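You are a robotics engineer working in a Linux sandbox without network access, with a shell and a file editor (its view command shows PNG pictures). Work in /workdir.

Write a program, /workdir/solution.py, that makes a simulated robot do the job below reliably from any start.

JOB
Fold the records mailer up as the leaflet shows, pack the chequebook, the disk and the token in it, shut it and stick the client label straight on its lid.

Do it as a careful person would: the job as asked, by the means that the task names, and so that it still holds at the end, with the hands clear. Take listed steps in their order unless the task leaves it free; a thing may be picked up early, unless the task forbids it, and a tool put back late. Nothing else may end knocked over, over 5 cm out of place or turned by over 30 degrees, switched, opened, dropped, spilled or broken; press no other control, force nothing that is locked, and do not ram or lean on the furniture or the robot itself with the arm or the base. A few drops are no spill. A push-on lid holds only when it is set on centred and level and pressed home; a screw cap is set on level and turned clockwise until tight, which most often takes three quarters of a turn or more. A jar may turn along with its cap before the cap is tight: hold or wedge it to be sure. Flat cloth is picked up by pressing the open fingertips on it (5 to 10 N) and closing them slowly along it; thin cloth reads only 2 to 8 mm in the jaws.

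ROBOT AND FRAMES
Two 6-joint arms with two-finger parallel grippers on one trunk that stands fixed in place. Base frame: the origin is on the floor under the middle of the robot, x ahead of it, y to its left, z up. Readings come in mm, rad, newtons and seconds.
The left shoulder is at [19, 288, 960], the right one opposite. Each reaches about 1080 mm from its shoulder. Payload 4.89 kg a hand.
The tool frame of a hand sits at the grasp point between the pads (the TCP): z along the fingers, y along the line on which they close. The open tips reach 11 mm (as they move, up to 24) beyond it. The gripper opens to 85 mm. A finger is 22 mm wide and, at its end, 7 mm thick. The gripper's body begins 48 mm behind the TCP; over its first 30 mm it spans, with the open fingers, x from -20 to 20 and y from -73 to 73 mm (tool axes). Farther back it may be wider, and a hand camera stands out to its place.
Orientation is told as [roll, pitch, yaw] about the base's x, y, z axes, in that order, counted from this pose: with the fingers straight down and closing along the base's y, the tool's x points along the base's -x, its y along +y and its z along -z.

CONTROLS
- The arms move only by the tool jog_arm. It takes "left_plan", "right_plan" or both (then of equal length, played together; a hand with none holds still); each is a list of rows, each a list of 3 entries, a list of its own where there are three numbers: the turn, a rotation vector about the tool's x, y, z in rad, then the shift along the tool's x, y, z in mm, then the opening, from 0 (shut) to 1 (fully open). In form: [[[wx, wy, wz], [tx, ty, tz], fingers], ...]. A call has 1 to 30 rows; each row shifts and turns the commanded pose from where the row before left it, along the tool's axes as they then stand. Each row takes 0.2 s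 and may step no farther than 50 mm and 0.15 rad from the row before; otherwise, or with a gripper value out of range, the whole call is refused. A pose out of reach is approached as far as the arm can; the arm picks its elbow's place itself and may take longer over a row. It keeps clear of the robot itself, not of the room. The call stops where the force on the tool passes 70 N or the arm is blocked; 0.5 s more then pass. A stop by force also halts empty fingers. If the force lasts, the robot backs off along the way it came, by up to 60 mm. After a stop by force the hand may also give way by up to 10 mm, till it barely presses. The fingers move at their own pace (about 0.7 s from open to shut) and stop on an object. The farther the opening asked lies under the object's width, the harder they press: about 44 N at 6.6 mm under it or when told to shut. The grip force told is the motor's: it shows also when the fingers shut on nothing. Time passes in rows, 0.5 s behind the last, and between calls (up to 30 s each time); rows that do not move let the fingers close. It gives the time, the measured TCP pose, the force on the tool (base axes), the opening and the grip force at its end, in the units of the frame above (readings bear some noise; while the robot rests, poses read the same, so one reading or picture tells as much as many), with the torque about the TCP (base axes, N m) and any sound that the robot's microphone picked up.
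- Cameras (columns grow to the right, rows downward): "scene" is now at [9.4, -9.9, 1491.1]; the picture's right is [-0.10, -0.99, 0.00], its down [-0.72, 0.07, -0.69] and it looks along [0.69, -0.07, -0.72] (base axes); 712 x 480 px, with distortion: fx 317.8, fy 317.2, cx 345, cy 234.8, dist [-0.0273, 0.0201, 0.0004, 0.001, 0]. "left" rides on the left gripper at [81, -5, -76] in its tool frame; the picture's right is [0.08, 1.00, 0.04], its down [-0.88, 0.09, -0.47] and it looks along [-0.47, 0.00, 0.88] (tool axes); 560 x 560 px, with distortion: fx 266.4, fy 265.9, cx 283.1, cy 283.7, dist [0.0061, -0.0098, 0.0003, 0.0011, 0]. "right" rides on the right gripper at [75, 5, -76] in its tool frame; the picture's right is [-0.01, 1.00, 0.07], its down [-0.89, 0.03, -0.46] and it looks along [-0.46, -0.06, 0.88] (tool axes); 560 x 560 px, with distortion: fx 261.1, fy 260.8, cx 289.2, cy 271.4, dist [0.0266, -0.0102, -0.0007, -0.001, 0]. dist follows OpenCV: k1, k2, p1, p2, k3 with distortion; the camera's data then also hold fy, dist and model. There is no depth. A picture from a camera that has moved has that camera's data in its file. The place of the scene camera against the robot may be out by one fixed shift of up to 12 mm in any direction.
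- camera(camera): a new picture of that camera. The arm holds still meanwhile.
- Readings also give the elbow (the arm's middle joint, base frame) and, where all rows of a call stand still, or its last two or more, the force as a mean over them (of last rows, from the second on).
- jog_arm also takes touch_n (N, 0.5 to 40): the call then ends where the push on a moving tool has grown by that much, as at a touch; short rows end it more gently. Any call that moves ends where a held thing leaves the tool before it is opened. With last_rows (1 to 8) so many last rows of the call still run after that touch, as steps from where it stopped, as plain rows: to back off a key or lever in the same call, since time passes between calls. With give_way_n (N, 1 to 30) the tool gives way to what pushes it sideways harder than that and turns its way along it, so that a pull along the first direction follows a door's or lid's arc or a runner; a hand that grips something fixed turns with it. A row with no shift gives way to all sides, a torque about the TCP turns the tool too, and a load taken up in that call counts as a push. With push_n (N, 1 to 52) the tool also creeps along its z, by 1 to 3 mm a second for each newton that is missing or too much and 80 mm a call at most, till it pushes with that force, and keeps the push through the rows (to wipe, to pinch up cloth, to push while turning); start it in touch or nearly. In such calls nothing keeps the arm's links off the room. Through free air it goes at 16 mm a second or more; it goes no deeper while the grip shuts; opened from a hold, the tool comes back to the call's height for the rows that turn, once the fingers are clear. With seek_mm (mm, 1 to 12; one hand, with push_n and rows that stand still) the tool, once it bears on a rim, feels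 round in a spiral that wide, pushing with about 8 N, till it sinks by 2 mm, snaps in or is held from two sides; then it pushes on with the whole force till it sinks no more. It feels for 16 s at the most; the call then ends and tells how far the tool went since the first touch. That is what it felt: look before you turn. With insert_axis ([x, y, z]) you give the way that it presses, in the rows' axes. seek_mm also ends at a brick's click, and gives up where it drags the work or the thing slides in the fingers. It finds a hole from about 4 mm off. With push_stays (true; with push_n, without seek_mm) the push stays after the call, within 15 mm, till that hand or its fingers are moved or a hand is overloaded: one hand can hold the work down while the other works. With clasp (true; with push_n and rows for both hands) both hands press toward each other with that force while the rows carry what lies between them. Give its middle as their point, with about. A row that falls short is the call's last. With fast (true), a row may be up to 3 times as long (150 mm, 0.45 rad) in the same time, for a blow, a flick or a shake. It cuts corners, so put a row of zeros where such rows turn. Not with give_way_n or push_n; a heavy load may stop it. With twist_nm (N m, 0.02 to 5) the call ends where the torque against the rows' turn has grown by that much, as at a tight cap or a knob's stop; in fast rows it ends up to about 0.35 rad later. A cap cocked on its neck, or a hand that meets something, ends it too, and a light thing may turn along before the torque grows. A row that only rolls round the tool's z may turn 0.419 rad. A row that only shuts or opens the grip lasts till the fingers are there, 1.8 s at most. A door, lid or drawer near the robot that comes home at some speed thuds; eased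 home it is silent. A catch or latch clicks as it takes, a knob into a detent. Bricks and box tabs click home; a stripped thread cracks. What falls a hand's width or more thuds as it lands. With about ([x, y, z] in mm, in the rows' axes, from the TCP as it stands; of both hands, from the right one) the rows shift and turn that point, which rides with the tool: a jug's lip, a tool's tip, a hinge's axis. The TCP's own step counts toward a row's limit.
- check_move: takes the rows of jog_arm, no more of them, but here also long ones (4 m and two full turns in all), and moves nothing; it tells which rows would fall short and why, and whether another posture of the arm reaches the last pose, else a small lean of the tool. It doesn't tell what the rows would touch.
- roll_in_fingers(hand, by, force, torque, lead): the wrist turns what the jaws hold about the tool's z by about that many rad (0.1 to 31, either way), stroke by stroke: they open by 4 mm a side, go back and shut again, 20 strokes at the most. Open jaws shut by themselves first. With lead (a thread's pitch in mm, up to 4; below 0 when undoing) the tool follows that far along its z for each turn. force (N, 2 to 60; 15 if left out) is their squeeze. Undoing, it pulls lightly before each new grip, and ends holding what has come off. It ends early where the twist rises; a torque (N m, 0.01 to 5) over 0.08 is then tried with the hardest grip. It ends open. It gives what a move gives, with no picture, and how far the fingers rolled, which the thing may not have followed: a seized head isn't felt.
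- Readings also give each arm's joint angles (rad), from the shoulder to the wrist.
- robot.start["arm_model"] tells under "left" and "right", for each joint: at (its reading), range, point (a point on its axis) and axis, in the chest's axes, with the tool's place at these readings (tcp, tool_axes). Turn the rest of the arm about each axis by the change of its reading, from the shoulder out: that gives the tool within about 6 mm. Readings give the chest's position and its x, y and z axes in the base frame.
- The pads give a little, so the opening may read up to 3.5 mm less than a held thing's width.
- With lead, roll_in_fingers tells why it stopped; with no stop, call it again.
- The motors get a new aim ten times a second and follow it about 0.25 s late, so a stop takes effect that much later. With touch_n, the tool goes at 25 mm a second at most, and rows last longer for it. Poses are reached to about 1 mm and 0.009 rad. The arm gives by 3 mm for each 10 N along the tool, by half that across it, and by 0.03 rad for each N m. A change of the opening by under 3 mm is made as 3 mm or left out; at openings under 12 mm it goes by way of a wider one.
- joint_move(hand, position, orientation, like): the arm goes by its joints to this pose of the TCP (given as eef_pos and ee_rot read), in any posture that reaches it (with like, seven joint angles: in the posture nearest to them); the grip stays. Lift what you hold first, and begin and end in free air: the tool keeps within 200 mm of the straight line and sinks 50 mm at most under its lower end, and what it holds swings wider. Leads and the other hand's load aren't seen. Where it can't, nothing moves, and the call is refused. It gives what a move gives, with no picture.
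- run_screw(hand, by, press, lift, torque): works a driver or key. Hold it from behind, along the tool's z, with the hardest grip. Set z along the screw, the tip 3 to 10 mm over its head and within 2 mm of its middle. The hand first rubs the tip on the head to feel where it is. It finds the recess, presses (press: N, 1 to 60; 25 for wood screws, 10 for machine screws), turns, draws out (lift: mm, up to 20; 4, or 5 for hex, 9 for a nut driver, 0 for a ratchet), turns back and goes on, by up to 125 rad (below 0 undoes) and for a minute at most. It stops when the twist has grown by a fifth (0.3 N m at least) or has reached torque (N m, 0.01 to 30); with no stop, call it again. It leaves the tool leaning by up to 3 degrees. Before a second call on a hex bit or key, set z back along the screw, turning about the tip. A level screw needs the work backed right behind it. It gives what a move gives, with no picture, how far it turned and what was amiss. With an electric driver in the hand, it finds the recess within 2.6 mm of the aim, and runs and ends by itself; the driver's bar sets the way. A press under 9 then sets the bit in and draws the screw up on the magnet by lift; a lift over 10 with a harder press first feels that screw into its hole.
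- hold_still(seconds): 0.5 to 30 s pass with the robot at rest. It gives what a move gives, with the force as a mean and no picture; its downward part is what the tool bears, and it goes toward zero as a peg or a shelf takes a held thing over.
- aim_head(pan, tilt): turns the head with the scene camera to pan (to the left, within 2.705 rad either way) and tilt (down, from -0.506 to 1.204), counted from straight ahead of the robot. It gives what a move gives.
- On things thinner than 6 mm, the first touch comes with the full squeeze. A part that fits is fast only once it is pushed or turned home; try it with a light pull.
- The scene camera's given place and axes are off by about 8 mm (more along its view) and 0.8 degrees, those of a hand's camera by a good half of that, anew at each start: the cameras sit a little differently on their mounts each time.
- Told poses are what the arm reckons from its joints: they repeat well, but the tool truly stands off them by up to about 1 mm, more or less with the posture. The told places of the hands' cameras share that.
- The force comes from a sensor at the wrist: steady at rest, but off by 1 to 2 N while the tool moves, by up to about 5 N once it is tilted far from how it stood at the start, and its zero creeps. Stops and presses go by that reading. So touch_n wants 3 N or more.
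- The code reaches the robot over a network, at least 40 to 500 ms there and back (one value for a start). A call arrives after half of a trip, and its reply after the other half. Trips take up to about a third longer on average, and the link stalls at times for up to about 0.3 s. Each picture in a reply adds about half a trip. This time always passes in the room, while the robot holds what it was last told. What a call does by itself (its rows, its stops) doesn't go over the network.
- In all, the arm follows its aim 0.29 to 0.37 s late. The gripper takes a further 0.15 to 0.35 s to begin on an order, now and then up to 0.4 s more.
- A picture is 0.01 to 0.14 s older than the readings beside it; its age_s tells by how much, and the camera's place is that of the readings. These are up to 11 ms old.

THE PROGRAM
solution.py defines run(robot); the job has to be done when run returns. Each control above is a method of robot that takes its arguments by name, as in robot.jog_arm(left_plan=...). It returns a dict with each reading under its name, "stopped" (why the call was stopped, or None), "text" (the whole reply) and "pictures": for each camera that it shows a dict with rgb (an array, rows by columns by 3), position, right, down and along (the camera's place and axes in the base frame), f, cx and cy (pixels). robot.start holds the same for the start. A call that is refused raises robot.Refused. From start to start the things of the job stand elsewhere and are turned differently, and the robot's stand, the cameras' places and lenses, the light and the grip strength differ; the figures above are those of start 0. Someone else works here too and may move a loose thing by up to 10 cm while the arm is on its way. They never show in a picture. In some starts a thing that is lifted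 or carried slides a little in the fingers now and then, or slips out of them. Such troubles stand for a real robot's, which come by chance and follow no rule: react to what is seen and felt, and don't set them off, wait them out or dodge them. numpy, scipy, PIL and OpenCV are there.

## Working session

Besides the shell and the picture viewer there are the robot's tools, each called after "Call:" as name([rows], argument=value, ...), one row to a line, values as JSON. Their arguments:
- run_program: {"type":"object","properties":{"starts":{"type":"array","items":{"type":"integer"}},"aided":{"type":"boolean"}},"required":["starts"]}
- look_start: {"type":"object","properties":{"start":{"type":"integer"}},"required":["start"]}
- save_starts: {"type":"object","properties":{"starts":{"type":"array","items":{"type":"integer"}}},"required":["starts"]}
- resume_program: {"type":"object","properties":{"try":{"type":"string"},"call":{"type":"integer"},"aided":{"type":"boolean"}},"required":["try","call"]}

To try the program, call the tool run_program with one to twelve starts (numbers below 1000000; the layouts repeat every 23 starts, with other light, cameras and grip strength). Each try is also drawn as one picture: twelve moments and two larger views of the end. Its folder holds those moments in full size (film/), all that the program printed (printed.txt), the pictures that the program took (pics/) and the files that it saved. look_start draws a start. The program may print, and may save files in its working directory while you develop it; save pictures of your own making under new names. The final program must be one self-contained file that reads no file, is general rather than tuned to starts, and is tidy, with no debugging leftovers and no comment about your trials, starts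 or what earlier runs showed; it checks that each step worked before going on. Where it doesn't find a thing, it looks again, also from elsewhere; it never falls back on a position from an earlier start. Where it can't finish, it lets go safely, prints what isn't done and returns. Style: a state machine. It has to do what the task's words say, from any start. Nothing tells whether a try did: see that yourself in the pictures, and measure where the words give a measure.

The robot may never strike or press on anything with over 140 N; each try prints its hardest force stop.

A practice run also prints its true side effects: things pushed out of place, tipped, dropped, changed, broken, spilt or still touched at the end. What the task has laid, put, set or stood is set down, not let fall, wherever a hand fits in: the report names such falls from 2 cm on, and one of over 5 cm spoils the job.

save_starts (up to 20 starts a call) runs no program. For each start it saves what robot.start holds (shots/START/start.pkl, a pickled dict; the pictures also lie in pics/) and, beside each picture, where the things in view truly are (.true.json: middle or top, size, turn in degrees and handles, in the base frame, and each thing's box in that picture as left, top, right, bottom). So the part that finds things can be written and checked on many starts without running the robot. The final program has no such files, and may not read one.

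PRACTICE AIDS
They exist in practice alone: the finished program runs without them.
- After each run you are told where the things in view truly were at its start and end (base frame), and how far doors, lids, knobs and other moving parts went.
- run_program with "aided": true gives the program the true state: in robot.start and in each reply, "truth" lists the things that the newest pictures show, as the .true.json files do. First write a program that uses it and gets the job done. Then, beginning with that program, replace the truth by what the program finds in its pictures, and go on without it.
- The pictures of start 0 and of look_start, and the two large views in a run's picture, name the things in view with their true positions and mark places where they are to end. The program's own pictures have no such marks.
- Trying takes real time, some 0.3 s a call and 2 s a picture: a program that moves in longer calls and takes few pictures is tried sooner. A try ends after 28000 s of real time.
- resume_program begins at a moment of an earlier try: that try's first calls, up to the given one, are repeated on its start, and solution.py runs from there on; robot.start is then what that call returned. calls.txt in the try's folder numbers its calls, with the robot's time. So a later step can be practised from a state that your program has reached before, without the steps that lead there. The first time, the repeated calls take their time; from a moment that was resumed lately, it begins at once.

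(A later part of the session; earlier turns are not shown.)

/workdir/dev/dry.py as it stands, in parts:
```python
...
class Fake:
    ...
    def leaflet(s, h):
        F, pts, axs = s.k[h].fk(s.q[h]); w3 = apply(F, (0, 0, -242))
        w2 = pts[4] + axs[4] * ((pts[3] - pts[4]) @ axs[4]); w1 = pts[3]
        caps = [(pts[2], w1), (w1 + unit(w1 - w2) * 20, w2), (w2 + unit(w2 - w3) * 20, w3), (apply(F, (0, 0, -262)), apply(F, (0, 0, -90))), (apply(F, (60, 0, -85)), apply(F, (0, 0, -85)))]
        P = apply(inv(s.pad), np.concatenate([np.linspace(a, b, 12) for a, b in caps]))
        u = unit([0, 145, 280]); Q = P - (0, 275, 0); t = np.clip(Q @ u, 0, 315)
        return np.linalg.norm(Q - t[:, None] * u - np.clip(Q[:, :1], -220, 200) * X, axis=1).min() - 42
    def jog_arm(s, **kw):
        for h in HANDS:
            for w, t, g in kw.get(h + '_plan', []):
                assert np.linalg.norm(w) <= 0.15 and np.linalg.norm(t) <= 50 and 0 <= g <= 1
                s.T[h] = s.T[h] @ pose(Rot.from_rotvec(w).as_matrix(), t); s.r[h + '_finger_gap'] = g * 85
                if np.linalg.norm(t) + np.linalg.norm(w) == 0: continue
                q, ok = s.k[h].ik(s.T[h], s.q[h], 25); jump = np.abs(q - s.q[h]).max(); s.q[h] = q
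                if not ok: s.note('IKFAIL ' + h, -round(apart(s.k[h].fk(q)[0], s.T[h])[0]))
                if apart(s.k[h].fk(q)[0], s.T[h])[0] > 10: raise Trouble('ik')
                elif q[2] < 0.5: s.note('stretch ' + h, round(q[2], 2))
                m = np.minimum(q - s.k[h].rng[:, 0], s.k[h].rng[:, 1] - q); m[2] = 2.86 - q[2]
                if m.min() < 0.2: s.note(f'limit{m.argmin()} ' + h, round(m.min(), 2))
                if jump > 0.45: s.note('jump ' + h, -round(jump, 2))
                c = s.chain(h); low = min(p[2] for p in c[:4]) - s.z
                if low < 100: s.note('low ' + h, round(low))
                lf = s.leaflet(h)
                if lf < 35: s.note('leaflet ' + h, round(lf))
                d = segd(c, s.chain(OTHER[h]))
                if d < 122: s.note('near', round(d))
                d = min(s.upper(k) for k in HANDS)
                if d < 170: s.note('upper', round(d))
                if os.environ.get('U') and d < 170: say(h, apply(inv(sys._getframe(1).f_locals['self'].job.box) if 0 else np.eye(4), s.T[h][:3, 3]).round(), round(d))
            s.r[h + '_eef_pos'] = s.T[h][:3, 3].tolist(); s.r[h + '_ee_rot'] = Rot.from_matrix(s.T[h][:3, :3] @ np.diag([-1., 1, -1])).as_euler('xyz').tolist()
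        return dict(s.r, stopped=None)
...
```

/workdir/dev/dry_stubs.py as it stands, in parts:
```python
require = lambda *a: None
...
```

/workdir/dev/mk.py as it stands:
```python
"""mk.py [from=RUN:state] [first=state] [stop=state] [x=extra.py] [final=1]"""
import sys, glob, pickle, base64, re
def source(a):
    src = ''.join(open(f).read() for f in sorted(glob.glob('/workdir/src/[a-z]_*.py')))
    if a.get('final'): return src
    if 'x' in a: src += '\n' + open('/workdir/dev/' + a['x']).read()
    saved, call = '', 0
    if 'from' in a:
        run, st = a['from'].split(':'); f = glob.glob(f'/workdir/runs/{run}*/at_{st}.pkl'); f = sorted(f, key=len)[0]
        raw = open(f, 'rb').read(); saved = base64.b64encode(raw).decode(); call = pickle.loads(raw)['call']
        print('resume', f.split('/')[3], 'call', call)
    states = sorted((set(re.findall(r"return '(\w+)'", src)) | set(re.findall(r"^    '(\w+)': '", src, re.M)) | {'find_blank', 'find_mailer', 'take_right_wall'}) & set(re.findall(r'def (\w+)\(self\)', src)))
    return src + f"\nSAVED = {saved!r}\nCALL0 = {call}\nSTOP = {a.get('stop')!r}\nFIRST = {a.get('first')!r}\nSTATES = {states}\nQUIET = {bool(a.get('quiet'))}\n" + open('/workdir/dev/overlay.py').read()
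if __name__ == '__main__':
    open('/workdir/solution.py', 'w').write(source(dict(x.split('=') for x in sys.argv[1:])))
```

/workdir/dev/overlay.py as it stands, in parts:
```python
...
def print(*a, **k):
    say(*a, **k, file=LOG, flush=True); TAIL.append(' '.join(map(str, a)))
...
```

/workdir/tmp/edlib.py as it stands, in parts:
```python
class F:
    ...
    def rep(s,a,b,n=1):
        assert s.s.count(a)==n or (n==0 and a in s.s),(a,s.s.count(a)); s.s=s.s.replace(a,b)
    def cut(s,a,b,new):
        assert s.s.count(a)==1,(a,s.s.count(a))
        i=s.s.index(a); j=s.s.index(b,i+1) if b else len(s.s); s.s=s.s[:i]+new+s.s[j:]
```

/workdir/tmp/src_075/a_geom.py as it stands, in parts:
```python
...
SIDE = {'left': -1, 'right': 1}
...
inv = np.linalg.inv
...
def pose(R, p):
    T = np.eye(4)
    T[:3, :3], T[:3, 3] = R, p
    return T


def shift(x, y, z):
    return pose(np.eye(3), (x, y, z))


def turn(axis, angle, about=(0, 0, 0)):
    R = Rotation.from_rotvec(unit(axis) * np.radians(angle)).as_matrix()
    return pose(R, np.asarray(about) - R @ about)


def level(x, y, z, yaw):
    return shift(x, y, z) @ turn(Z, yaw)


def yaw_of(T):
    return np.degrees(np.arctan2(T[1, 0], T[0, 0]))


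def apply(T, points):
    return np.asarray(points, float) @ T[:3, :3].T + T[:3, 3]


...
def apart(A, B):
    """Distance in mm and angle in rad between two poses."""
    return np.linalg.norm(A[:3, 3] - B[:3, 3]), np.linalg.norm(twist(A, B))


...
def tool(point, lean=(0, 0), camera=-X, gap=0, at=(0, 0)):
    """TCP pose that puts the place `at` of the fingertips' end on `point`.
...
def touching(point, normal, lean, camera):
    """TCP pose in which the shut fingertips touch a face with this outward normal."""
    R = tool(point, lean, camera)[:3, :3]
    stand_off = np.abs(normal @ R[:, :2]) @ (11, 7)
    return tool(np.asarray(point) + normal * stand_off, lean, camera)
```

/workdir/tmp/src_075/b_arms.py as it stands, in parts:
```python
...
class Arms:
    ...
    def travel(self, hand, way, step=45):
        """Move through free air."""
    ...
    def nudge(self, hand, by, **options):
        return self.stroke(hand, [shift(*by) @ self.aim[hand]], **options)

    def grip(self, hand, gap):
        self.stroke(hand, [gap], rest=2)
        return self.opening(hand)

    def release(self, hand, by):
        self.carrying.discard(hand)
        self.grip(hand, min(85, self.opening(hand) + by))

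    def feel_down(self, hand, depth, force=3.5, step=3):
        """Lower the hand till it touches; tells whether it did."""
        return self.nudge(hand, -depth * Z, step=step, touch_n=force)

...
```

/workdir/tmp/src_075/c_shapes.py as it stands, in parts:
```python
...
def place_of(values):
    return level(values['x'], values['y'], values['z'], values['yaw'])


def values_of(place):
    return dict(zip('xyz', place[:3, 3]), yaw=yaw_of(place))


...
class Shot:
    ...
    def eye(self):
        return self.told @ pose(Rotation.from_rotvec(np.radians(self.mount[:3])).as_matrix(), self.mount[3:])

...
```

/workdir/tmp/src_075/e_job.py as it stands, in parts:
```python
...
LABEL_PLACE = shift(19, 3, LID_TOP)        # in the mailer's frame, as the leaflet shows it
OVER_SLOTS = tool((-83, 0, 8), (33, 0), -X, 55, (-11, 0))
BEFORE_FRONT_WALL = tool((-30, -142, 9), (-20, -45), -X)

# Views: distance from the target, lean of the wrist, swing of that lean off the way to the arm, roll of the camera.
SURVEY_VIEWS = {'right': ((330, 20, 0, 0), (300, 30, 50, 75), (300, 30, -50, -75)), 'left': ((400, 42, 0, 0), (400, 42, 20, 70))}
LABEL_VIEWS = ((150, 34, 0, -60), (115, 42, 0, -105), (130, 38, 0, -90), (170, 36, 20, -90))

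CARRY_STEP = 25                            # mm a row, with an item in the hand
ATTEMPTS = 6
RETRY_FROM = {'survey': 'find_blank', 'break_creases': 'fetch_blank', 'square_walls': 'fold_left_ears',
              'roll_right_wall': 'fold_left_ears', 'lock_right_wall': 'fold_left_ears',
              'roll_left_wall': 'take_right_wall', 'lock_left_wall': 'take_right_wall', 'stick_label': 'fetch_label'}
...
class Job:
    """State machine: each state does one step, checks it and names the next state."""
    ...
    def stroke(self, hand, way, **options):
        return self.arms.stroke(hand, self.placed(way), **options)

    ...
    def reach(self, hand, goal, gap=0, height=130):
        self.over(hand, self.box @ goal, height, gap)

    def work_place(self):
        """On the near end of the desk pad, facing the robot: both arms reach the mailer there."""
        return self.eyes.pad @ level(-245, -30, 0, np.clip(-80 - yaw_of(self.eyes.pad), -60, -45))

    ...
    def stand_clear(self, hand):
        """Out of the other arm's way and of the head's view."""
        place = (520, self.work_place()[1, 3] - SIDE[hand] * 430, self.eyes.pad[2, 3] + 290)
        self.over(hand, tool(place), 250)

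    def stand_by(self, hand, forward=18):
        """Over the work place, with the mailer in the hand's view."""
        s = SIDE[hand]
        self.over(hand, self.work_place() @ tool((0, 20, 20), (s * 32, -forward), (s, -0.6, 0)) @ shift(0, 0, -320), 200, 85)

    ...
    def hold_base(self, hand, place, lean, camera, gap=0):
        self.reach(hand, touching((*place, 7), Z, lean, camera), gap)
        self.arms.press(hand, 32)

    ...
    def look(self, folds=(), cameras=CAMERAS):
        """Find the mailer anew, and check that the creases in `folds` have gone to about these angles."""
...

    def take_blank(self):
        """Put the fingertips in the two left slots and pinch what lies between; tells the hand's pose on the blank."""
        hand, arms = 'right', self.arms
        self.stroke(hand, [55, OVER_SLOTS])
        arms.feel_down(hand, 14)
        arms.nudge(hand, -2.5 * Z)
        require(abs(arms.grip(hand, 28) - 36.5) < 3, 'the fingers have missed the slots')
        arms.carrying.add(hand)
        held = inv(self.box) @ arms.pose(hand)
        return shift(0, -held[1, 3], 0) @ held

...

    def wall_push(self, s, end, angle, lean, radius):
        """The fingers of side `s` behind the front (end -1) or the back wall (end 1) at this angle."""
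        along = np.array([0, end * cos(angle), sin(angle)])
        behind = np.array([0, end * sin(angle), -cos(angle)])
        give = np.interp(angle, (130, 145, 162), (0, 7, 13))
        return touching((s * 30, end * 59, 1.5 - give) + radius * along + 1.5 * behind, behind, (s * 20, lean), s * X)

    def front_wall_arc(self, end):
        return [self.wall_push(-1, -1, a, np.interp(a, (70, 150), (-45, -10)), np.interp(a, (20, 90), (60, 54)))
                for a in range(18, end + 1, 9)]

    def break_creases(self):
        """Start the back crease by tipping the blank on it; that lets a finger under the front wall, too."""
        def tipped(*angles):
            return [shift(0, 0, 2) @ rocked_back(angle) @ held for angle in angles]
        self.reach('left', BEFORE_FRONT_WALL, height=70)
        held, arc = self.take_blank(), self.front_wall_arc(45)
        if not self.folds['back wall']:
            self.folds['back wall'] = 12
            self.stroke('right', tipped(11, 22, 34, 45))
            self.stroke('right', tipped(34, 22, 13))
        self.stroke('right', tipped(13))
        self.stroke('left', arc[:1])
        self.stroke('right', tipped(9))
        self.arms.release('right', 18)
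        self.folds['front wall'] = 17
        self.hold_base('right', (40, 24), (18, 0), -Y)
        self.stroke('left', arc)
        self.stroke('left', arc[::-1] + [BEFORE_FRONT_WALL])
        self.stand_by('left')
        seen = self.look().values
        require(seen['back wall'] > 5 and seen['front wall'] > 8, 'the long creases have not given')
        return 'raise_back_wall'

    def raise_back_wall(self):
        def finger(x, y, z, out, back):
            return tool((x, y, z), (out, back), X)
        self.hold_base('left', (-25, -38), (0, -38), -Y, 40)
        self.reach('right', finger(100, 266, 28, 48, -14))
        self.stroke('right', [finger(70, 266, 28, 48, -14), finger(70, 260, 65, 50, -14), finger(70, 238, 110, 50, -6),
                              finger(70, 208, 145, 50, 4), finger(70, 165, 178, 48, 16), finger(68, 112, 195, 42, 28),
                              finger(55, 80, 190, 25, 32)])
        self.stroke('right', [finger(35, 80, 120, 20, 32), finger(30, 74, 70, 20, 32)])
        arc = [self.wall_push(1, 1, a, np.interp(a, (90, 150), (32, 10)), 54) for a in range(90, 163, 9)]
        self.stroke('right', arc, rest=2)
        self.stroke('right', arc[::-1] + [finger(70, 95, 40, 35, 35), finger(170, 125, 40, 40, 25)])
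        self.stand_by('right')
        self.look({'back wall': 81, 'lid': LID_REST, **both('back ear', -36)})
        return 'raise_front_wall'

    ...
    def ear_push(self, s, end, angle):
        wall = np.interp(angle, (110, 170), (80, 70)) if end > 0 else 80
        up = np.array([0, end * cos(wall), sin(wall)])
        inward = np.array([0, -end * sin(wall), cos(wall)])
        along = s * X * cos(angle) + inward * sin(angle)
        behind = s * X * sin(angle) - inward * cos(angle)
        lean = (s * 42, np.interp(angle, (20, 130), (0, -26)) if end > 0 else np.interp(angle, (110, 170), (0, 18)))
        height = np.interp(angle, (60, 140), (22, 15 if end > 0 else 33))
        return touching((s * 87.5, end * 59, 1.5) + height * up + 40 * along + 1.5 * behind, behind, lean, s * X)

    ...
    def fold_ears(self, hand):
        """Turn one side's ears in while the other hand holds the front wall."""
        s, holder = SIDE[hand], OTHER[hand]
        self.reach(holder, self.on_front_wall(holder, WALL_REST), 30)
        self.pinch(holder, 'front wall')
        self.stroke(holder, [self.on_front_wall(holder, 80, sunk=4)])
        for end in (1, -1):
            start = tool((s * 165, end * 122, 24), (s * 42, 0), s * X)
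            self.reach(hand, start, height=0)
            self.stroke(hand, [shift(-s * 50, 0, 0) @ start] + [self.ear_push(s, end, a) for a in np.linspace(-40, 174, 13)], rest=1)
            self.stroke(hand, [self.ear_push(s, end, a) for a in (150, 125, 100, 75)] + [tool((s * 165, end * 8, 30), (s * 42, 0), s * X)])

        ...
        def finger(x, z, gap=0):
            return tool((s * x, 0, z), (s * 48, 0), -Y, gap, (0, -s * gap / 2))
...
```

```bash
cd /workdir && cat tmp/edlib.py; cat > tmp/ed.py <<'E'
from edlib import *
with F('src/e_job.py') as f:
    f.rep("OVER_SLOTS = tool((-83, 0, 8), (33, 0), -X, 55, (-11, 0))\nBEFORE_FRONT_WALL = tool((-30, -142, 9), (-20, -45), -X)\n",
"""BEFORE_FRONT_WALL = tool((-30, -142, 9), (-20, -45), -X)
OFF_FRONT_WALL = tool((-45, -142, 45), (-30, -15), -X)
# The right hand's way in under the tuck flap, up with the lid and down behind the back wall: fingertips and lean.
UNDER_LID = [tool(point, lean, X) for point, lean in (
    ((100, 266, 22), (48, -14)), ((70, 266, 22), (48, -14)), ((70, 260, 65), (50, -14)), ((70, 238, 110), (50, -6)),
    ((70, 208, 145), (50, 4)), ((70, 165, 178), (48, 16)), ((68, 112, 195), (42, 28)), ((55, 80, 190), (25, 32)),
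    ((35, 80, 120), (20, 32)), ((30, 74, 70), (20, 32)))]
""")
    f.rep("RETRY_FROM = {'survey': 'find_blank', 'break_creases': 'fetch_blank', 'square_walls': 'fold_left_ears',\n              'roll_right_wall': 'fold_left_ears', 'lock_right_wall': 'fold_left_ears',",
          "RETRY_FROM = {'survey': 'find_blank', 'start_back_crease': 'fetch_blank', 'start_front_crease': 'fetch_blank',\n              'square_walls': 'fold_left_ears', 'roll_right_wall': 'fold_left_ears', 'lock_right_wall': 'fold_left_ears',")
    f.cut("    def take_blank(self):", "    def wall_push(", '''    def take_blank(self, hand):
        """Put the fingertips in the two slots across from the hand and pinch what lies between; tells the hand's pose on the blank."""
        s, arms = SIDE[hand], self.arms
        over_slots = tool((-s * 83, 0, 8), (s * 33, 0), -s * X, 55, (-11, 0))
        for _ in range(4):
            before = self.box
            self.reach(hand, shift(0, 0, 16) @ over_slots, 55)
            if self.look(cameras=(hand, 'scene')).values['back wall'] < 8:
                self.folds['back wall'] = 0
            if apart(before, self.box)[0] < 5:
                break
        self.stroke(hand, [over_slots])
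        arms.feel_down(hand, 14)
        arms.nudge(hand, -2.5 * Z)
        require(abs(arms.grip(hand, 28) - 36.5) < 3, 'the fingers have missed the slots')
        arms.carrying.add(hand)
        held = inv(self.box) @ arms.pose(hand)
        return shift(0, -held[1, 3], 0) @ held

    def fetch_blank(self):
        hand, arms = 'right', self.arms
        self.stand_clear('left')
        held = self.take_blank(hand)
        try:
            arms.travel(hand, [shift(0, 0, 4) @ arms.pose(hand)])
            self.box = self.work_place()
            self.stroke(hand, [shift(0, 0, 4) @ held], rad=0.07)
            self.stroke(hand, [held])
        finally:
            self.box = place_of(dict(values_of(arms.pose(hand) @ inv(held)), z=self.box[2, 3]))
        arms.release(hand, 18)
        return 'start_back_crease'

''')
    f.cut("    def break_creases(self):", "        arc = [self.wall_push(1, 1, a,", '''    def start_back_crease(self):
        """The left hand tips the blank so that a finger gets under the lid, and holds it flat while that bends the lid up."""
        self.reach('right', UNDER_LID[0])
        held = self.take_blank('left')
        self.stroke('left', [turn(X, 7, (0, -127, 0)) @ held], step=4)
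        self.stroke('right', UNDER_LID[:2])
        self.stroke('left', [shift(0, 0, -3) @ held], step=4)
        self.folds['back wall'] = 14
        self.stroke('right', UNDER_LID[2:5], rest=1)
        self.stroke('right', UNDER_LID[3:0:-1] + UNDER_LID[:1])
        self.arms.release('left', 18)
        return 'start_front_crease'

    def start_front_crease(self):
        """Pressing the lid down rocks the base up, which lets a finger under the front wall."""
        arc = self.front_wall_arc(45)
        self.reach('left', OFF_FRONT_WALL, height=90)
        self.reach('right', touching((60, 200, 5), Z, (48, -14), X), height=100)
        self.stroke('left', [BEFORE_FRONT_WALL])
        self.stroke('left', arc[:1])
        self.folds['front wall'] = 17
        self.hold_base('right', (40, 24), (18, 0), -Y)
        self.stroke('left', arc)
        self.stroke('left', arc[::-1] + [BEFORE_FRONT_WALL, OFF_FRONT_WALL])
        self.stand_by('left')
        seen = self.look().values
        require(seen['back wall'] > 5 and seen['front wall'] > 8, 'the long creases have not given')
        return 'raise_back_wall'

    def raise_back_wall(self):
        self.hold_base('left', (-25, -38), (0, -38), -Y, 40)
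        self.reach('right', UNDER_LID[0])
        self.stroke('right', UNDER_LID[1:-2])
        self.stroke('right', UNDER_LID[-2:])
''')
    f.rep("arc[::-1] + [finger(70, 95, 40, 35, 35), finger(170, 125, 40, 40, 25)])", "arc[::-1] + [tool((70, 95, 40), (35, 35), X), tool((170, 125, 40), (40, 25), X)])")
    f.rep("""        self.reach('left', BEFORE_FRONT_WALL, height=70)
        arc = self.front_wall_arc(162)
        self.stroke('left', arc, rest=2)
        self.stroke('left', arc[:6:-1] + [tool((-30, -100, 45), (-20, -35), -X)])
""", """        self.reach('left', OFF_FRONT_WALL, height=70)
        self.stroke('left', [BEFORE_FRONT_WALL])
        arc = self.front_wall_arc(162)
        self.stroke('left', arc, rest=2)
        self.stroke('left', arc[:6:-1] + [tool((-30, -100, 45), (-20, -35), -X), OFF_FRONT_WALL])
""")
E
PYTHONPATH=tmp python3 tmp/ed.py && timeout 500 python3 dev/dry.py
```

```text
class F:
    def __init__(s,p): s.p='/workdir/'+p; s.s=open(s.p).read()
    def __enter__(s): return s
    def __exit__(s,e,*a):
        if e is None: open(s.p,'w').write(s.s)
    def rep(s,a,b,n=1):
        assert s.s.count(a)==n or (n==0 and a in s.s),(a,s.s.count(a)); s.s=s.s.replace(a,b)
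    def cut(s,a,b,new):
        assert s.s.count(a)==1,(a,s.s.count(a))
        i=s.s.index(a); j=s.s.index(b,i+1) if b else len(s.s); s.s=s.s[:i]+new+s.s[j:]

limit5 right start_back_crease:2 23 starts; worst 0.0@0 0.0@1 0.0@2
IKFAIL right start_back_crease:2 23 starts; worst 0@0 0@1 0@2
IKFAIL right start_back_crease:5 23 starts; worst 0@0 0@1 0@2
limit5 right start_back_crease:5 23 starts; worst 0.0@0 0.0@1 0.0@2
IKFAIL right start_back_crease:8 23 starts; worst 0@0 0@1 0@2
limit5 right start_back_crease:8 23 starts; worst 0.0@0 0.0@1 0.0@2
IKFAIL right start_back_crease:9 23 starts; worst 0@0 0@1 0@2
limit5 right start_back_crease:9 23 starts; worst 0.0@0 0.0@1 0.0@2
limit5 left start_front_crease:3 23 starts; worst 0.0@0 0.0@1 0.0@2
IKFAIL left start_front_crease:3 23 starts; worst -1@0 -1@2 -1@6
IKFAIL right start_front_crease:4 23 starts; worst 0@0 0@1 0@2
limit5 right start_front_crease:4 23 starts; worst 0.0@0 0.0@1 0.0@2
IKFAIL left start_front_crease:5 23 starts; worst -1@0 -1@2 -1@3
limit5 left start_front_crease:5 23 starts; worst 0.0@0 0.0@1 0.0@2
IKFAIL left start_front_crease:6 23 starts; worst 0@0 0@1 0@2
limit5 left start_front_crease:6 23 starts; worst 0.0@0 0.0@1 0.0@2
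IKFAIL right hold_base:1<start_front_crease:8 23 starts; worst -3@15 -2@7 -2@21
limit5 right hold_base:1<start_front_crease:8 23 starts; worst 0.0@0 0.0@1 0.0@2
jump right hold_base:1<start_front_crease:8 20 starts; worst -3.15@16 -3.15@20 -3.14@1
IKFAIL left start_front_crease:9 23 starts; worst -1@7 -1@22 0@0
limit5 left start_front_crease:9 23 starts; worst 0.0@0 0.0@1 0.0@2
IKFAIL left start_front_crease:10 23 starts; worst -1@0 -1@2 -1@3
limit5 left start_front_crease:10 23 starts; worst 0.0@0 0.0@1 0.0@2
IKFAIL left stand_by:3<start_front_crease:11 23 starts; worst -3@7 -3@22 -2@1
limit5 left stand_by:3<start_front_crease:11 23 starts; worst 0.0@0 0.0@1 0.0@2
IKFAIL left hold_base:1<raise_back_wall:1 21 starts; worst -3@0 -3@2 -3@3
limit5 left hold_base:1<raise_back_wall:1 21 starts; worst 0.0@0 0.0@1 0.0@2
jump left hold_base:1<raise_back_wall:1 21 starts; worst -3.14@1 -3.13@0 -3.13@8
stretch left square_walls:11 1 starts; worst 0.48@1
stretch left fold_wing:10<fold_wings:4 2 starts; worst 0.42@1 0.42@16
stretch left fold_wing:11<fold_wings:4 2 starts; worst 0.44@1 0.45@16
stretch left fold_wing:17<fold_wings:4 2 starts; worst 0.42@1 0.42@16
limit2 right stand_by:3<stick_label:15 3 starts; worst 0.14@21 0.16@7 0.19@4
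limit2 right clear_space:8 2 starts; worst 0.14@22 0.15@7
limit2 right set_down:1<clear_space:9 2 starts; worst 0.14@22 0.15@7
limit2 right pick:5<clear_space:7 2 starts; worst 0.16@22 0.18@7
upper start_front_crease:5 2 starts; worst 110@7 110@22
upper start_front_crease:6 2 starts; worst 124@22 127@7
upper hold_base:1<start_front_crease:8 2 starts; worst 131@7 131@22
upper start_front_crease:9 1 starts; worst 164@7
upper start_front_crease:10 2 starts; worst 149@7 160@22
jump left stand_by:3<start_front_crease:11 2 starts; worst -3.1@22 -3.09@7
IKFAIL right raise_back_wall:2 3 starts; worst -3@21 -2@7 -2@22
limit5 right raise_back_wall:2 3 starts; worst 0.0@7 0.0@21 0.0@22
upper raise_back_wall:2 2 starts; worst 115@22 129@7
```

```bash
cd /workdir && cat > tmp/ed.py <<'E'
from edlib import *
with F('src/e_job.py') as f:
    f.rep("""        arms.release(hand, 18)
        return 'start_back_crease'""", """        arms.release(hand, 18)
        self.stand_by(hand)
        return 'start_back_crease'""")
    f.rep("""        self.reach('right', UNDER_LID[0])
        held = self.take_blank('left')
""", """        held = self.take_blank('left')
        self.reach('right', UNDER_LID[0])
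""")
    f.rep("""        self.arms.release('left', 18)
        return 'start_front_crease'""", """        self.arms.release('left', 18)
        self.stand_by('left')
        return 'start_front_crease'""")
E
PYTHONPATH=tmp python3 tmp/ed.py && timeout 500 python3 dev/dry.py; python3 - <<'E'
import json
for n in range(23):
    d={}
    for c in ('scene','left','right'):
        for t in json.load(open(f'/workdir/shots/{n}/pics/000_{c}.true.json'))['things']: d[t['name']]=t
    p=d['blue desk pad']; l=d.get('mailer leaflet',{})
    print(n,p['centre'][:2],p['yaw'],l.get('centre'),l.get('yaw'),end=' | ')
print([k for k in d if 'mailer' not in k])
E
```

```text
stretch left square_walls:11 1 starts; worst 0.48@1
stretch left fold_wing:10<fold_wings:4 2 starts; worst 0.42@1 0.42@16
stretch left fold_wing:11<fold_wings:4 2 starts; worst 0.44@1 0.45@16
stretch left fold_wing:17<fold_wings:4 2 starts; worst 0.42@1 0.42@16
limit2 right stand_by:3<stick_label:15 3 starts; worst 0.14@21 0.16@7 0.19@4
limit2 right clear_space:8 2 starts; worst 0.14@22 0.15@7
limit2 right set_down:1<clear_space:9 2 starts; worst 0.14@22 0.15@7
limit2 right pick:5<clear_space:7 2 starts; worst 0.16@22 0.18@7
upper stand_by:3<start_back_crease:11 2 starts; worst 127@22 153@7
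upper start_front_crease:5 2 starts; worst 115@7 115@22
upper start_front_crease:6 2 starts; worst 121@22 122@7
upper hold_base:1<start_front_crease:8 2 starts; worst 133@22 134@7
upper start_front_crease:9 1 starts; worst 165@7
upper start_front_crease:10 2 starts; worst 148@7 158@22
upper raise_back_wall:2 2 starts; worst 115@22 129@7
upper raise_back_wall:3 2 starts; worst 119@22 130@7
upper raise_back_wall:7 2 starts; worst 115@22 135@7
upper stand_by:3<raise_back_wall:8 2 starts; worst 123@22 142@7
upper raise_front_wall:3 2 starts; worst 148@7 158@22
upper raise_front_wall:5 2 starts; worst 157@7 167@22
leaflet left fold_ears:8<fold_left_ears:1 2 starts; worst 25@7 25@22
leaflet left fold_ears:9<fold_left_ears:1 2 starts; worst 25@7 25@22
limit2 right pick:5<pack:9 2 starts; worst 0.17@22 0.19@7
limit2 right pick:13<pack:9 2 starts; worst 0.15@22 0.16@7
limit2 right pick:14<pack:9 2 starts; worst 0.13@22 0.14@7
limit2 right pick:18<pack:9 2 starts; worst 0.14@22 0.15@7
limit2 right put_in:7<pack:10 2 starts; worst 0.14@22 0.16@7
stretch right raise_back_wall:4 1 starts; worst 0.49@12
stretch right pick:5<clear_space:7 1 starts; worst 0.36@14
stretch right pick:13<clear_space:7 1 starts; worst 0.4@14
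stretch right pick:14<clear_space:7 1 starts; worst 0.44@14
stretch right pick:18<clear_space:7 1 starts; worst 0.44@14
stretch right clear_space:8 1 starts; worst 0.42@14
stretch right stand_by:3<raise_back_wall:8 1 starts; worst 0.36@22
low right fetch_label:8 1 starts; worst 91@22
stretch right fetch_label:9 1 starts; worst 0.43@22
low right fetch_label:9 1 starts; worst 89@22
stretch right fetch_label:11 1 starts; worst 0.44@22
low right fetch_label:11 1 starts; worst 93@22
low right stick_label:9 1 starts; worst 94@22
low right stick_label:12 1 starts; worst 100@22
low right stick_label:13 1 starts; worst 100@22Traceback (most recent call last):
  File "<stdin>", line 6, in <module>
KeyError: 'blue desk pad'
```

```bash
cd /workdir && cat > dev/x_wp.py <<'E'

import os
def work_place(self):
    xmin, k, lo = map(float, os.environ['WP'].split(','))
    near = max(0, xmin - apply(self.eyes.pad, (-245, -30, 0))[0])
    return self.eyes.pad @ level(-245 + near, -30 - k * near, 0, np.clip(-80 - yaw_of(self.eyes.pad), lo, -45))
Job.work_place = work_place
E
python3 - <<'E'
import json, numpy as np
for n in range(23):
    d={}
    for c in ('scene','left','right'):
        for t in json.load(open(f'/workdir/shots/{n}/pics/000_{c}.true.json'))['things']: d[t['name']]=t
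    L=d['client label']; e=np.exp(1j*np.radians(L['yaw'])); pad=complex(*L['centre'][:2])+e*(-246-43j); w=pad+e*(-245-30j)
    l=d.get('mailer leaflet'); ll=(complex(*l['centre'][:2])-pad)/e if l else 0j
    print(n,'wp %.0f %.0f yaw %.0f leaf %.0f %.0f y%.0f'%(w.real,w.imag,L['yaw'],ll.real,ll.imag,(l['yaw']-L['yaw']) if l else 0),end=' | ')
E
echo; for wp in 0,0,-60 0,0,-68 0,0,-75 620,0,-60 620,0.5,-60 620,0.5,-66 ; do echo "WP $wp"; WP=$wp X=x_wp.py python3 dev/dry.py 7 21 22 | grep -E "upper|leaflet|IKFAIL|stretch left|near" | awk '{k=$1; for(i=1;i<=NF;i++) if ($i=="worst") {split($(i+1),a,"@"); if (!(k in m) || a[1]+0<m[k]) {m[k]=a[1]+0; w[k]=$0}}} END {for (k in m) print "   ", w[k]}'; done
```

```text
0 wp 657 -112 yaw -40 leaf 0 0 y0 | 1 wp 666 -247 yaw -48 leaf 0 0 y0 | 2 wp 656 -85 yaw -40 leaf 0 0 y0 | 3 wp 665 -75 yaw -42 leaf 0 0 y0 | 4 wp 623 -256 yaw -52 leaf 0 0 y0 | 5 wp 636 -237 yaw -50 leaf 0 0 y0 | 6 wp 660 -125 yaw -39 leaf 0 0 y0 | 7 wp 566 -189 yaw -8 leaf -12 370 y1 | 8 wp 622 -220 yaw -48 leaf 0 0 y0 | 9 wp 636 -27 yaw -38 leaf 0 0 y0 | 10 wp 665 -170 yaw -41 leaf 0 0 y0 | 11 wp 634 -208 yaw -49 leaf 0 0 y0 | 12 wp 637 43 yaw -42 leaf 0 0 y0 | 13 wp 634 -179 yaw -42 leaf 0 0 y0 | 14 wp 666 -62 yaw -43 leaf 0 0 y0 | 15 wp 662 -228 yaw -45 leaf 0 0 y0 | 16 wp 685 -190 yaw -49 leaf 0 0 y0 | 17 wp 642 -111 yaw -40 leaf 0 0 y0 | 18 wp 649 -137 yaw -47 leaf 0 0 y0 | 19 wp 686 -135 yaw -50 leaf 0 0 y0 | 20 wp 650 -198 yaw -50 leaf 0 0 y0 | 21 wp 599 -251 yaw -45 leaf 0 0 y0 | 22 wp 584 -196 yaw -4 leaf -9 374 y-4 | 
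WP 0,0,-60
    leaflet left fold_ears:8<fold_left_ears:1 2 starts; worst 25@7 25@22
    upper start_front_crease:5 2 starts; worst 115@7 115@22
WP 0,0,-68
    leaflet left fold_ears:8<fold_left_ears:1 2 starts; worst -9@7 -9@22
    upper start_front_crease:5 2 starts; worst 141@22 152@7
WP 0,0,-75
    leaflet left fold_ears:8<fold_left_ears:1 2 starts; worst -13@7 -12@22
WP 620,0,-60
    upper free_hand:9<let_go:4 2 starts; worst 38@22 107@7
    IKFAIL right stand_by:3<let_go:4 2 starts; worst -242@7 -129@22
WP 620,0.5,-60
    upper stand_by:3<raise_back_wall:8 2 starts; worst 57@22 93@7
    IKFAIL right free_hand:9<let_go:4 2 starts; worst -301@7 -168@22
WP 620,0.5,-66
    leaflet left fold_ears:8<fold_left_ears:1 2 starts; worst 1@22 10@7
    upper raise_back_wall:2 2 starts; worst 121@22 132@7
```

```bash
cd /workdir && for wp in 0,0,-64 0,0,-66 ; do echo "WP $wp"; WP=$wp X=x_wp.py python3 dev/dry.py 7 21 22 | grep -E "upper|leaflet|IKFAIL|stretch|near"; done; python3 - <<'E'
import json, numpy as np, os
for n in sorted(int(x) for x in os.listdir('/workdir/shots')):
    if n%23 not in (7,22): continue
    d={}
    for c in ('scene','left','right'):
        for t in json.load(open(f'/workdir/shots/{n}/pics/000_{c}.true.json'))['things']: d[t['name']]=t
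    L=d['client label']; e=np.exp(1j*np.radians(L['yaw'])); pad=complex(*L['centre'][:2])+e*(-246-43j); w=pad+e*(-245-30j)
    l=d.get('mailer leaflet'); ll=(complex(*l['centre'][:2])-pad)/e if l else 0j
    print(n,n%23,'wp %.0f %.0f yaw %.0f leaf %.0f %.0f y%.0f'%(w.real,w.imag,L['yaw'],ll.real,ll.imag,(l['yaw']-L['yaw']) if l else 0), l and l['size'])
E
```

```text
WP 0,0,-64
upper start_front_crease:5 2 starts; worst 125@22 132@7
upper start_front_crease:6 2 starts; worst 133@22 139@7
upper hold_base:1<start_front_crease:8 2 starts; worst 145@22 150@7
upper start_front_crease:10 2 starts; worst 158@7 163@22
upper raise_back_wall:2 2 starts; worst 130@22 143@7
upper raise_back_wall:3 2 starts; worst 132@22 144@7
upper raise_back_wall:7 2 starts; worst 136@22 153@7
upper stand_by:3<raise_back_wall:8 2 starts; worst 143@22 159@7
upper raise_front_wall:3 2 starts; worst 158@7 163@22
upper raise_front_wall:5 1 starts; worst 168@7
leaflet left fold_ears:8<fold_left_ears:1 2 starts; worst 6@7 6@22
leaflet left fold_ears:9<fold_left_ears:1 2 starts; worst 10@7 10@22
upper stand_by:3<start_back_crease:11 1 starts; worst 147@22
leaflet left fold_wing:11<fold_wings:4 1 starts; worst 31@22
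stretch right fetch_label:9 1 starts; worst 0.43@22
stretch right fetch_label:11 1 starts; worst 0.44@22
WP 0,0,-66
upper start_front_crease:5 2 starts; worst 133@22 141@7
upper start_front_crease:6 2 starts; worst 140@22 149@7
upper hold_base:1<start_front_crease:8 2 starts; worst 152@22 159@7
upper start_front_crease:10 2 starts; worst 165@7 166@22
upper raise_back_wall:2 2 starts; worst 138@22 151@7
upper raise_back_wall:3 2 starts; worst 139@22 151@7
upper raise_back_wall:7 2 starts; worst 146@22 161@7
upper stand_by:3<raise_back_wall:8 2 starts; worst 153@22 167@7
upper raise_front_wall:3 2 starts; worst 165@7 166@22
leaflet left fold_ears:8<fold_left_ears:1 2 starts; worst -2@7 -2@22
leaflet left fold_ears:9<fold_left_ears:1 2 starts; worst 4@7 4@22
upper stand_by:3<start_back_crease:11 1 starts; worst 156@22
leaflet left fold_wing:11<fold_wings:4 1 starts; worst 30@22
stretch right fetch_label:9 1 starts; worst 0.43@22
stretch right fetch_label:11 1 starts; worst 0.44@22
7 7 wp 566 -189 yaw -8 leaf -12 370 y1 [420.0, 193.0, 265.0]
22 22 wp 584 -196 yaw -4 leaf -9 374 y-4 [420.0, 193.0, 265.0]
30 7 wp 566 -189 yaw -8 leaf -12 370 y1 [420.0, 193.0, 265.0]
45 22 wp 584 -196 yaw -4 leaf -9 374 y-4 [420.0, 193.0, 265.0]
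53 7 wp 566 -189 yaw -8 leaf 0 0 y0 None
114 22 wp 584 -196 yaw -4 leaf -9 374 y-4 [420.0, 193.0, 265.0]
206 22 wp 584 -196 yaw -4 leaf -9 374 y-4 [420.0, 193.0, 265.0]
214 7 wp 566 -189 yaw -8 leaf -12 369 y1 [420.0, 193.0, 265.0]
229 22 wp 584 -196 yaw -4 leaf -9 374 y-4 [420.0, 193.0, 265.0]
237 7 wp 566 -189 yaw -8 leaf -12 369 y1 [420.0, 193.0, 265.0]
252 22 wp 584 -196 yaw -4 leaf -9 374 y-4 [420.0, 193.0, 265.0]
```

```bash
cd /workdir && cat > tmp/ed.py <<'E'
from edlib import *
with F('src/e_job.py') as f:
    f.rep("np.clip(-80 - yaw_of(self.eyes.pad), -60, -45)", "np.clip(-80 - yaw_of(self.eyes.pad), -66, -45)")
    f.rep("np.interp(angle, (20, 130), (0, -26)) if end > 0", "np.interp(angle, (70, 130), (-12, -26)) if end > 0")
    f.rep("start = tool((s * 165, end * 122, 24), (s * 42, 0), s * X)", "start = pose(self.ear_push(s, end, -40)[:3, :3], (s * 165, end * 122, 24))")
E
PYTHONPATH=tmp python3 tmp/ed.py && timeout 500 python3 dev/dry.py | grep -E "upper|leaflet|IKFAIL|stretch|near|jump|;.*;"; python3 dev/mk.py stop=square_walls
```

```text
stretch left square_walls:11 1 starts; worst 0.48@1
stretch left fold_wing:10<fold_wings:4 2 starts; worst 0.42@1 0.42@16
stretch left fold_wing:11<fold_wings:4 2 starts; worst 0.44@1 0.45@16
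stretch left fold_wing:17<fold_wings:4 2 starts; worst 0.42@1 0.42@16
upper start_front_crease:5 2 starts; worst 133@22 141@7
upper start_front_crease:6 2 starts; worst 140@22 149@7
upper hold_base:1<start_front_crease:8 2 starts; worst 152@22 159@7
upper start_front_crease:10 2 starts; worst 165@7 166@22
upper raise_back_wall:2 2 starts; worst 138@22 151@7
upper raise_back_wall:3 2 starts; worst 139@22 151@7
upper raise_back_wall:7 2 starts; worst 146@22 161@7
upper stand_by:3<raise_back_wall:8 2 starts; worst 153@22 167@7
upper raise_front_wall:3 2 starts; worst 165@7 166@22
leaflet left fold_ears:8<fold_left_ears:1 2 starts; worst 1@7 1@22
leaflet left fold_ears:9<fold_left_ears:1 2 starts; worst 10@7 10@22
stretch right raise_back_wall:4 1 starts; worst 0.49@12
stretch right pick:5<clear_space:7 1 starts; worst 0.36@14
stretch right pick:13<clear_space:7 1 starts; worst 0.4@14
stretch right pick:14<clear_space:7 1 starts; worst 0.44@14
stretch right pick:18<clear_space:7 1 starts; worst 0.44@14
stretch right clear_space:8 1 starts; worst 0.42@14
upper stand_by:3<start_back_crease:11 1 starts; worst 156@22
leaflet left fold_wing:11<fold_wings:4 1 starts; worst 30@22
stretch right fetch_label:9 1 starts; worst 0.43@22
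stretch right fetch_label:11 1 starts; worst 0.44@22
```

```bash
cd /workdir && python3 - <<'E'
s=open('dev/dry.py').read()
s=s.replace("        return np.linalg.norm(Q - t[:, None] * u - np.clip(Q[:, :1], -220, 200) * X, axis=1).min() - 42\n","""        D = np.linalg.norm(Q - t[:, None] * u - np.clip(Q[:, :1], -220, 200) * X, axis=1) - 42
        if os.environ.get('L') and D.min() < 35: sys.stderr.write(f'{D.min():.0f} cap {D.argmin() // 12}.{D.argmin() % 12} at {P[D.argmin()].round()} tip {apply(inv(s.pad), F[:3, 3]).round()}\\n')
        return D.min()
""")
s=s.replace("                if os.environ.get('U') and d < 170: say(h, apply(inv(sys._getframe(1).f_locals['self'].job.box) if 0 else np.eye(4), s.T[h][:3, 3]).round(), round(d))\n","")
open('dev/dry.py','w').write(s)
E
L=1 python3 dev/dry.py 22 2>&1 | grep cap
```

```text
1 cap 4.0 at [-246.  261.   48.] tip [-201.  170.   24.]
10 cap 4.0 at [-240.  246.   48.] tip [-194.  155.   24.]
21 cap 4.0 at [-233.  230.   48.] tip [-187.  140.   24.]
33 cap 4.0 at [-226.  215.   48.] tip [-180.  125.   24.]
30 cap 1.0 at [-253.  397.  340.] tip [-190.   72.  186.]
```

```bash
cd /workdir && cat > tmp/ed.py <<'E'
from edlib import *
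with F('src/e_job.py') as f:
    f.rep("np.interp(angle, (70, 130), (-12, -26)) if end > 0", "np.interp(angle, (20, 130), (0, -26)) if end > 0")
    f.rep("""            start = pose(self.ear_push(s, end, -40)[:3, :3], (s * 165, end * 122, 24))
            self.reach(hand, start, height=0)
            self.stroke(hand, [shift(-s * 50, 0, 0) @ start] + [self.ear_push(s, end, a) for a in np.linspace(-40, 174, 13)], rest=1)
""", """            self.reach(hand, tool((s * 158, end * 122, 24), (s * 42, 0), (s, -0.7, 0)), height=0)
            behind = tool((s * 115, end * 122, 24), (s * 42, 0), s * X)
            self.stroke(hand, [behind] + [self.ear_push(s, end, a) for a in np.linspace(-40, 174, 13)], rest=1)
""")
    f.rep("-66, -45)", "-65, -45)")
E
PYTHONPATH=tmp python3 tmp/ed.py && L=1 python3 dev/dry.py 22 2>&1 | grep cap; timeout 500 python3 dev/dry.py | grep -E "upper|leaflet|IKFAIL|near|jump|limit5|;.*;" | sort -k7 | head -20; python3 dev/mk.py stop=square_walls
```

```text
33 cap 4.0 at [-261.  239.   68.] tip [-199.  160.   42.]
29 cap 4.0 at [-252.  237.   66.] tip [-196.  153.   42.]
27 cap 4.0 at [-242.  235.   65.] tip [-193.  147.   42.]
27 cap 4.0 at [-233.  232.   65.] tip [-190.  140.   42.]
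34 cap 4.0 at [-243.  225.   61.] tip [-200.  133.   38.]
30 cap 1.0 at [-257.  398.  338.] tip [-191.   73.  186.]
upper stand_by:3<start_back_crease:11 1 starts; worst 151@22
upper start_front_crease:5 2 starts; worst 129@22 136@7
upper start_front_crease:6 2 starts; worst 136@22 144@7
upper raise_back_wall:2 2 starts; worst 134@22 147@7
upper raise_back_wall:3 2 starts; worst 136@22 147@7
upper hold_base:1<start_front_crease:8 2 starts; worst 148@22 155@7
upper raise_back_wall:7 2 starts; worst 141@22 157@7
upper stand_by:3<raise_back_wall:8 2 starts; worst 148@22 163@7
upper raise_front_wall:3 2 starts; worst 161@7 164@22
upper start_front_crease:10 2 starts; worst 161@7 164@22
leaflet left fold_ears:9<fold_left_ears:1 2 starts; worst 27@7 27@22
leaflet left fold_wing:11<fold_wings:4 1 starts; worst 30@22
```

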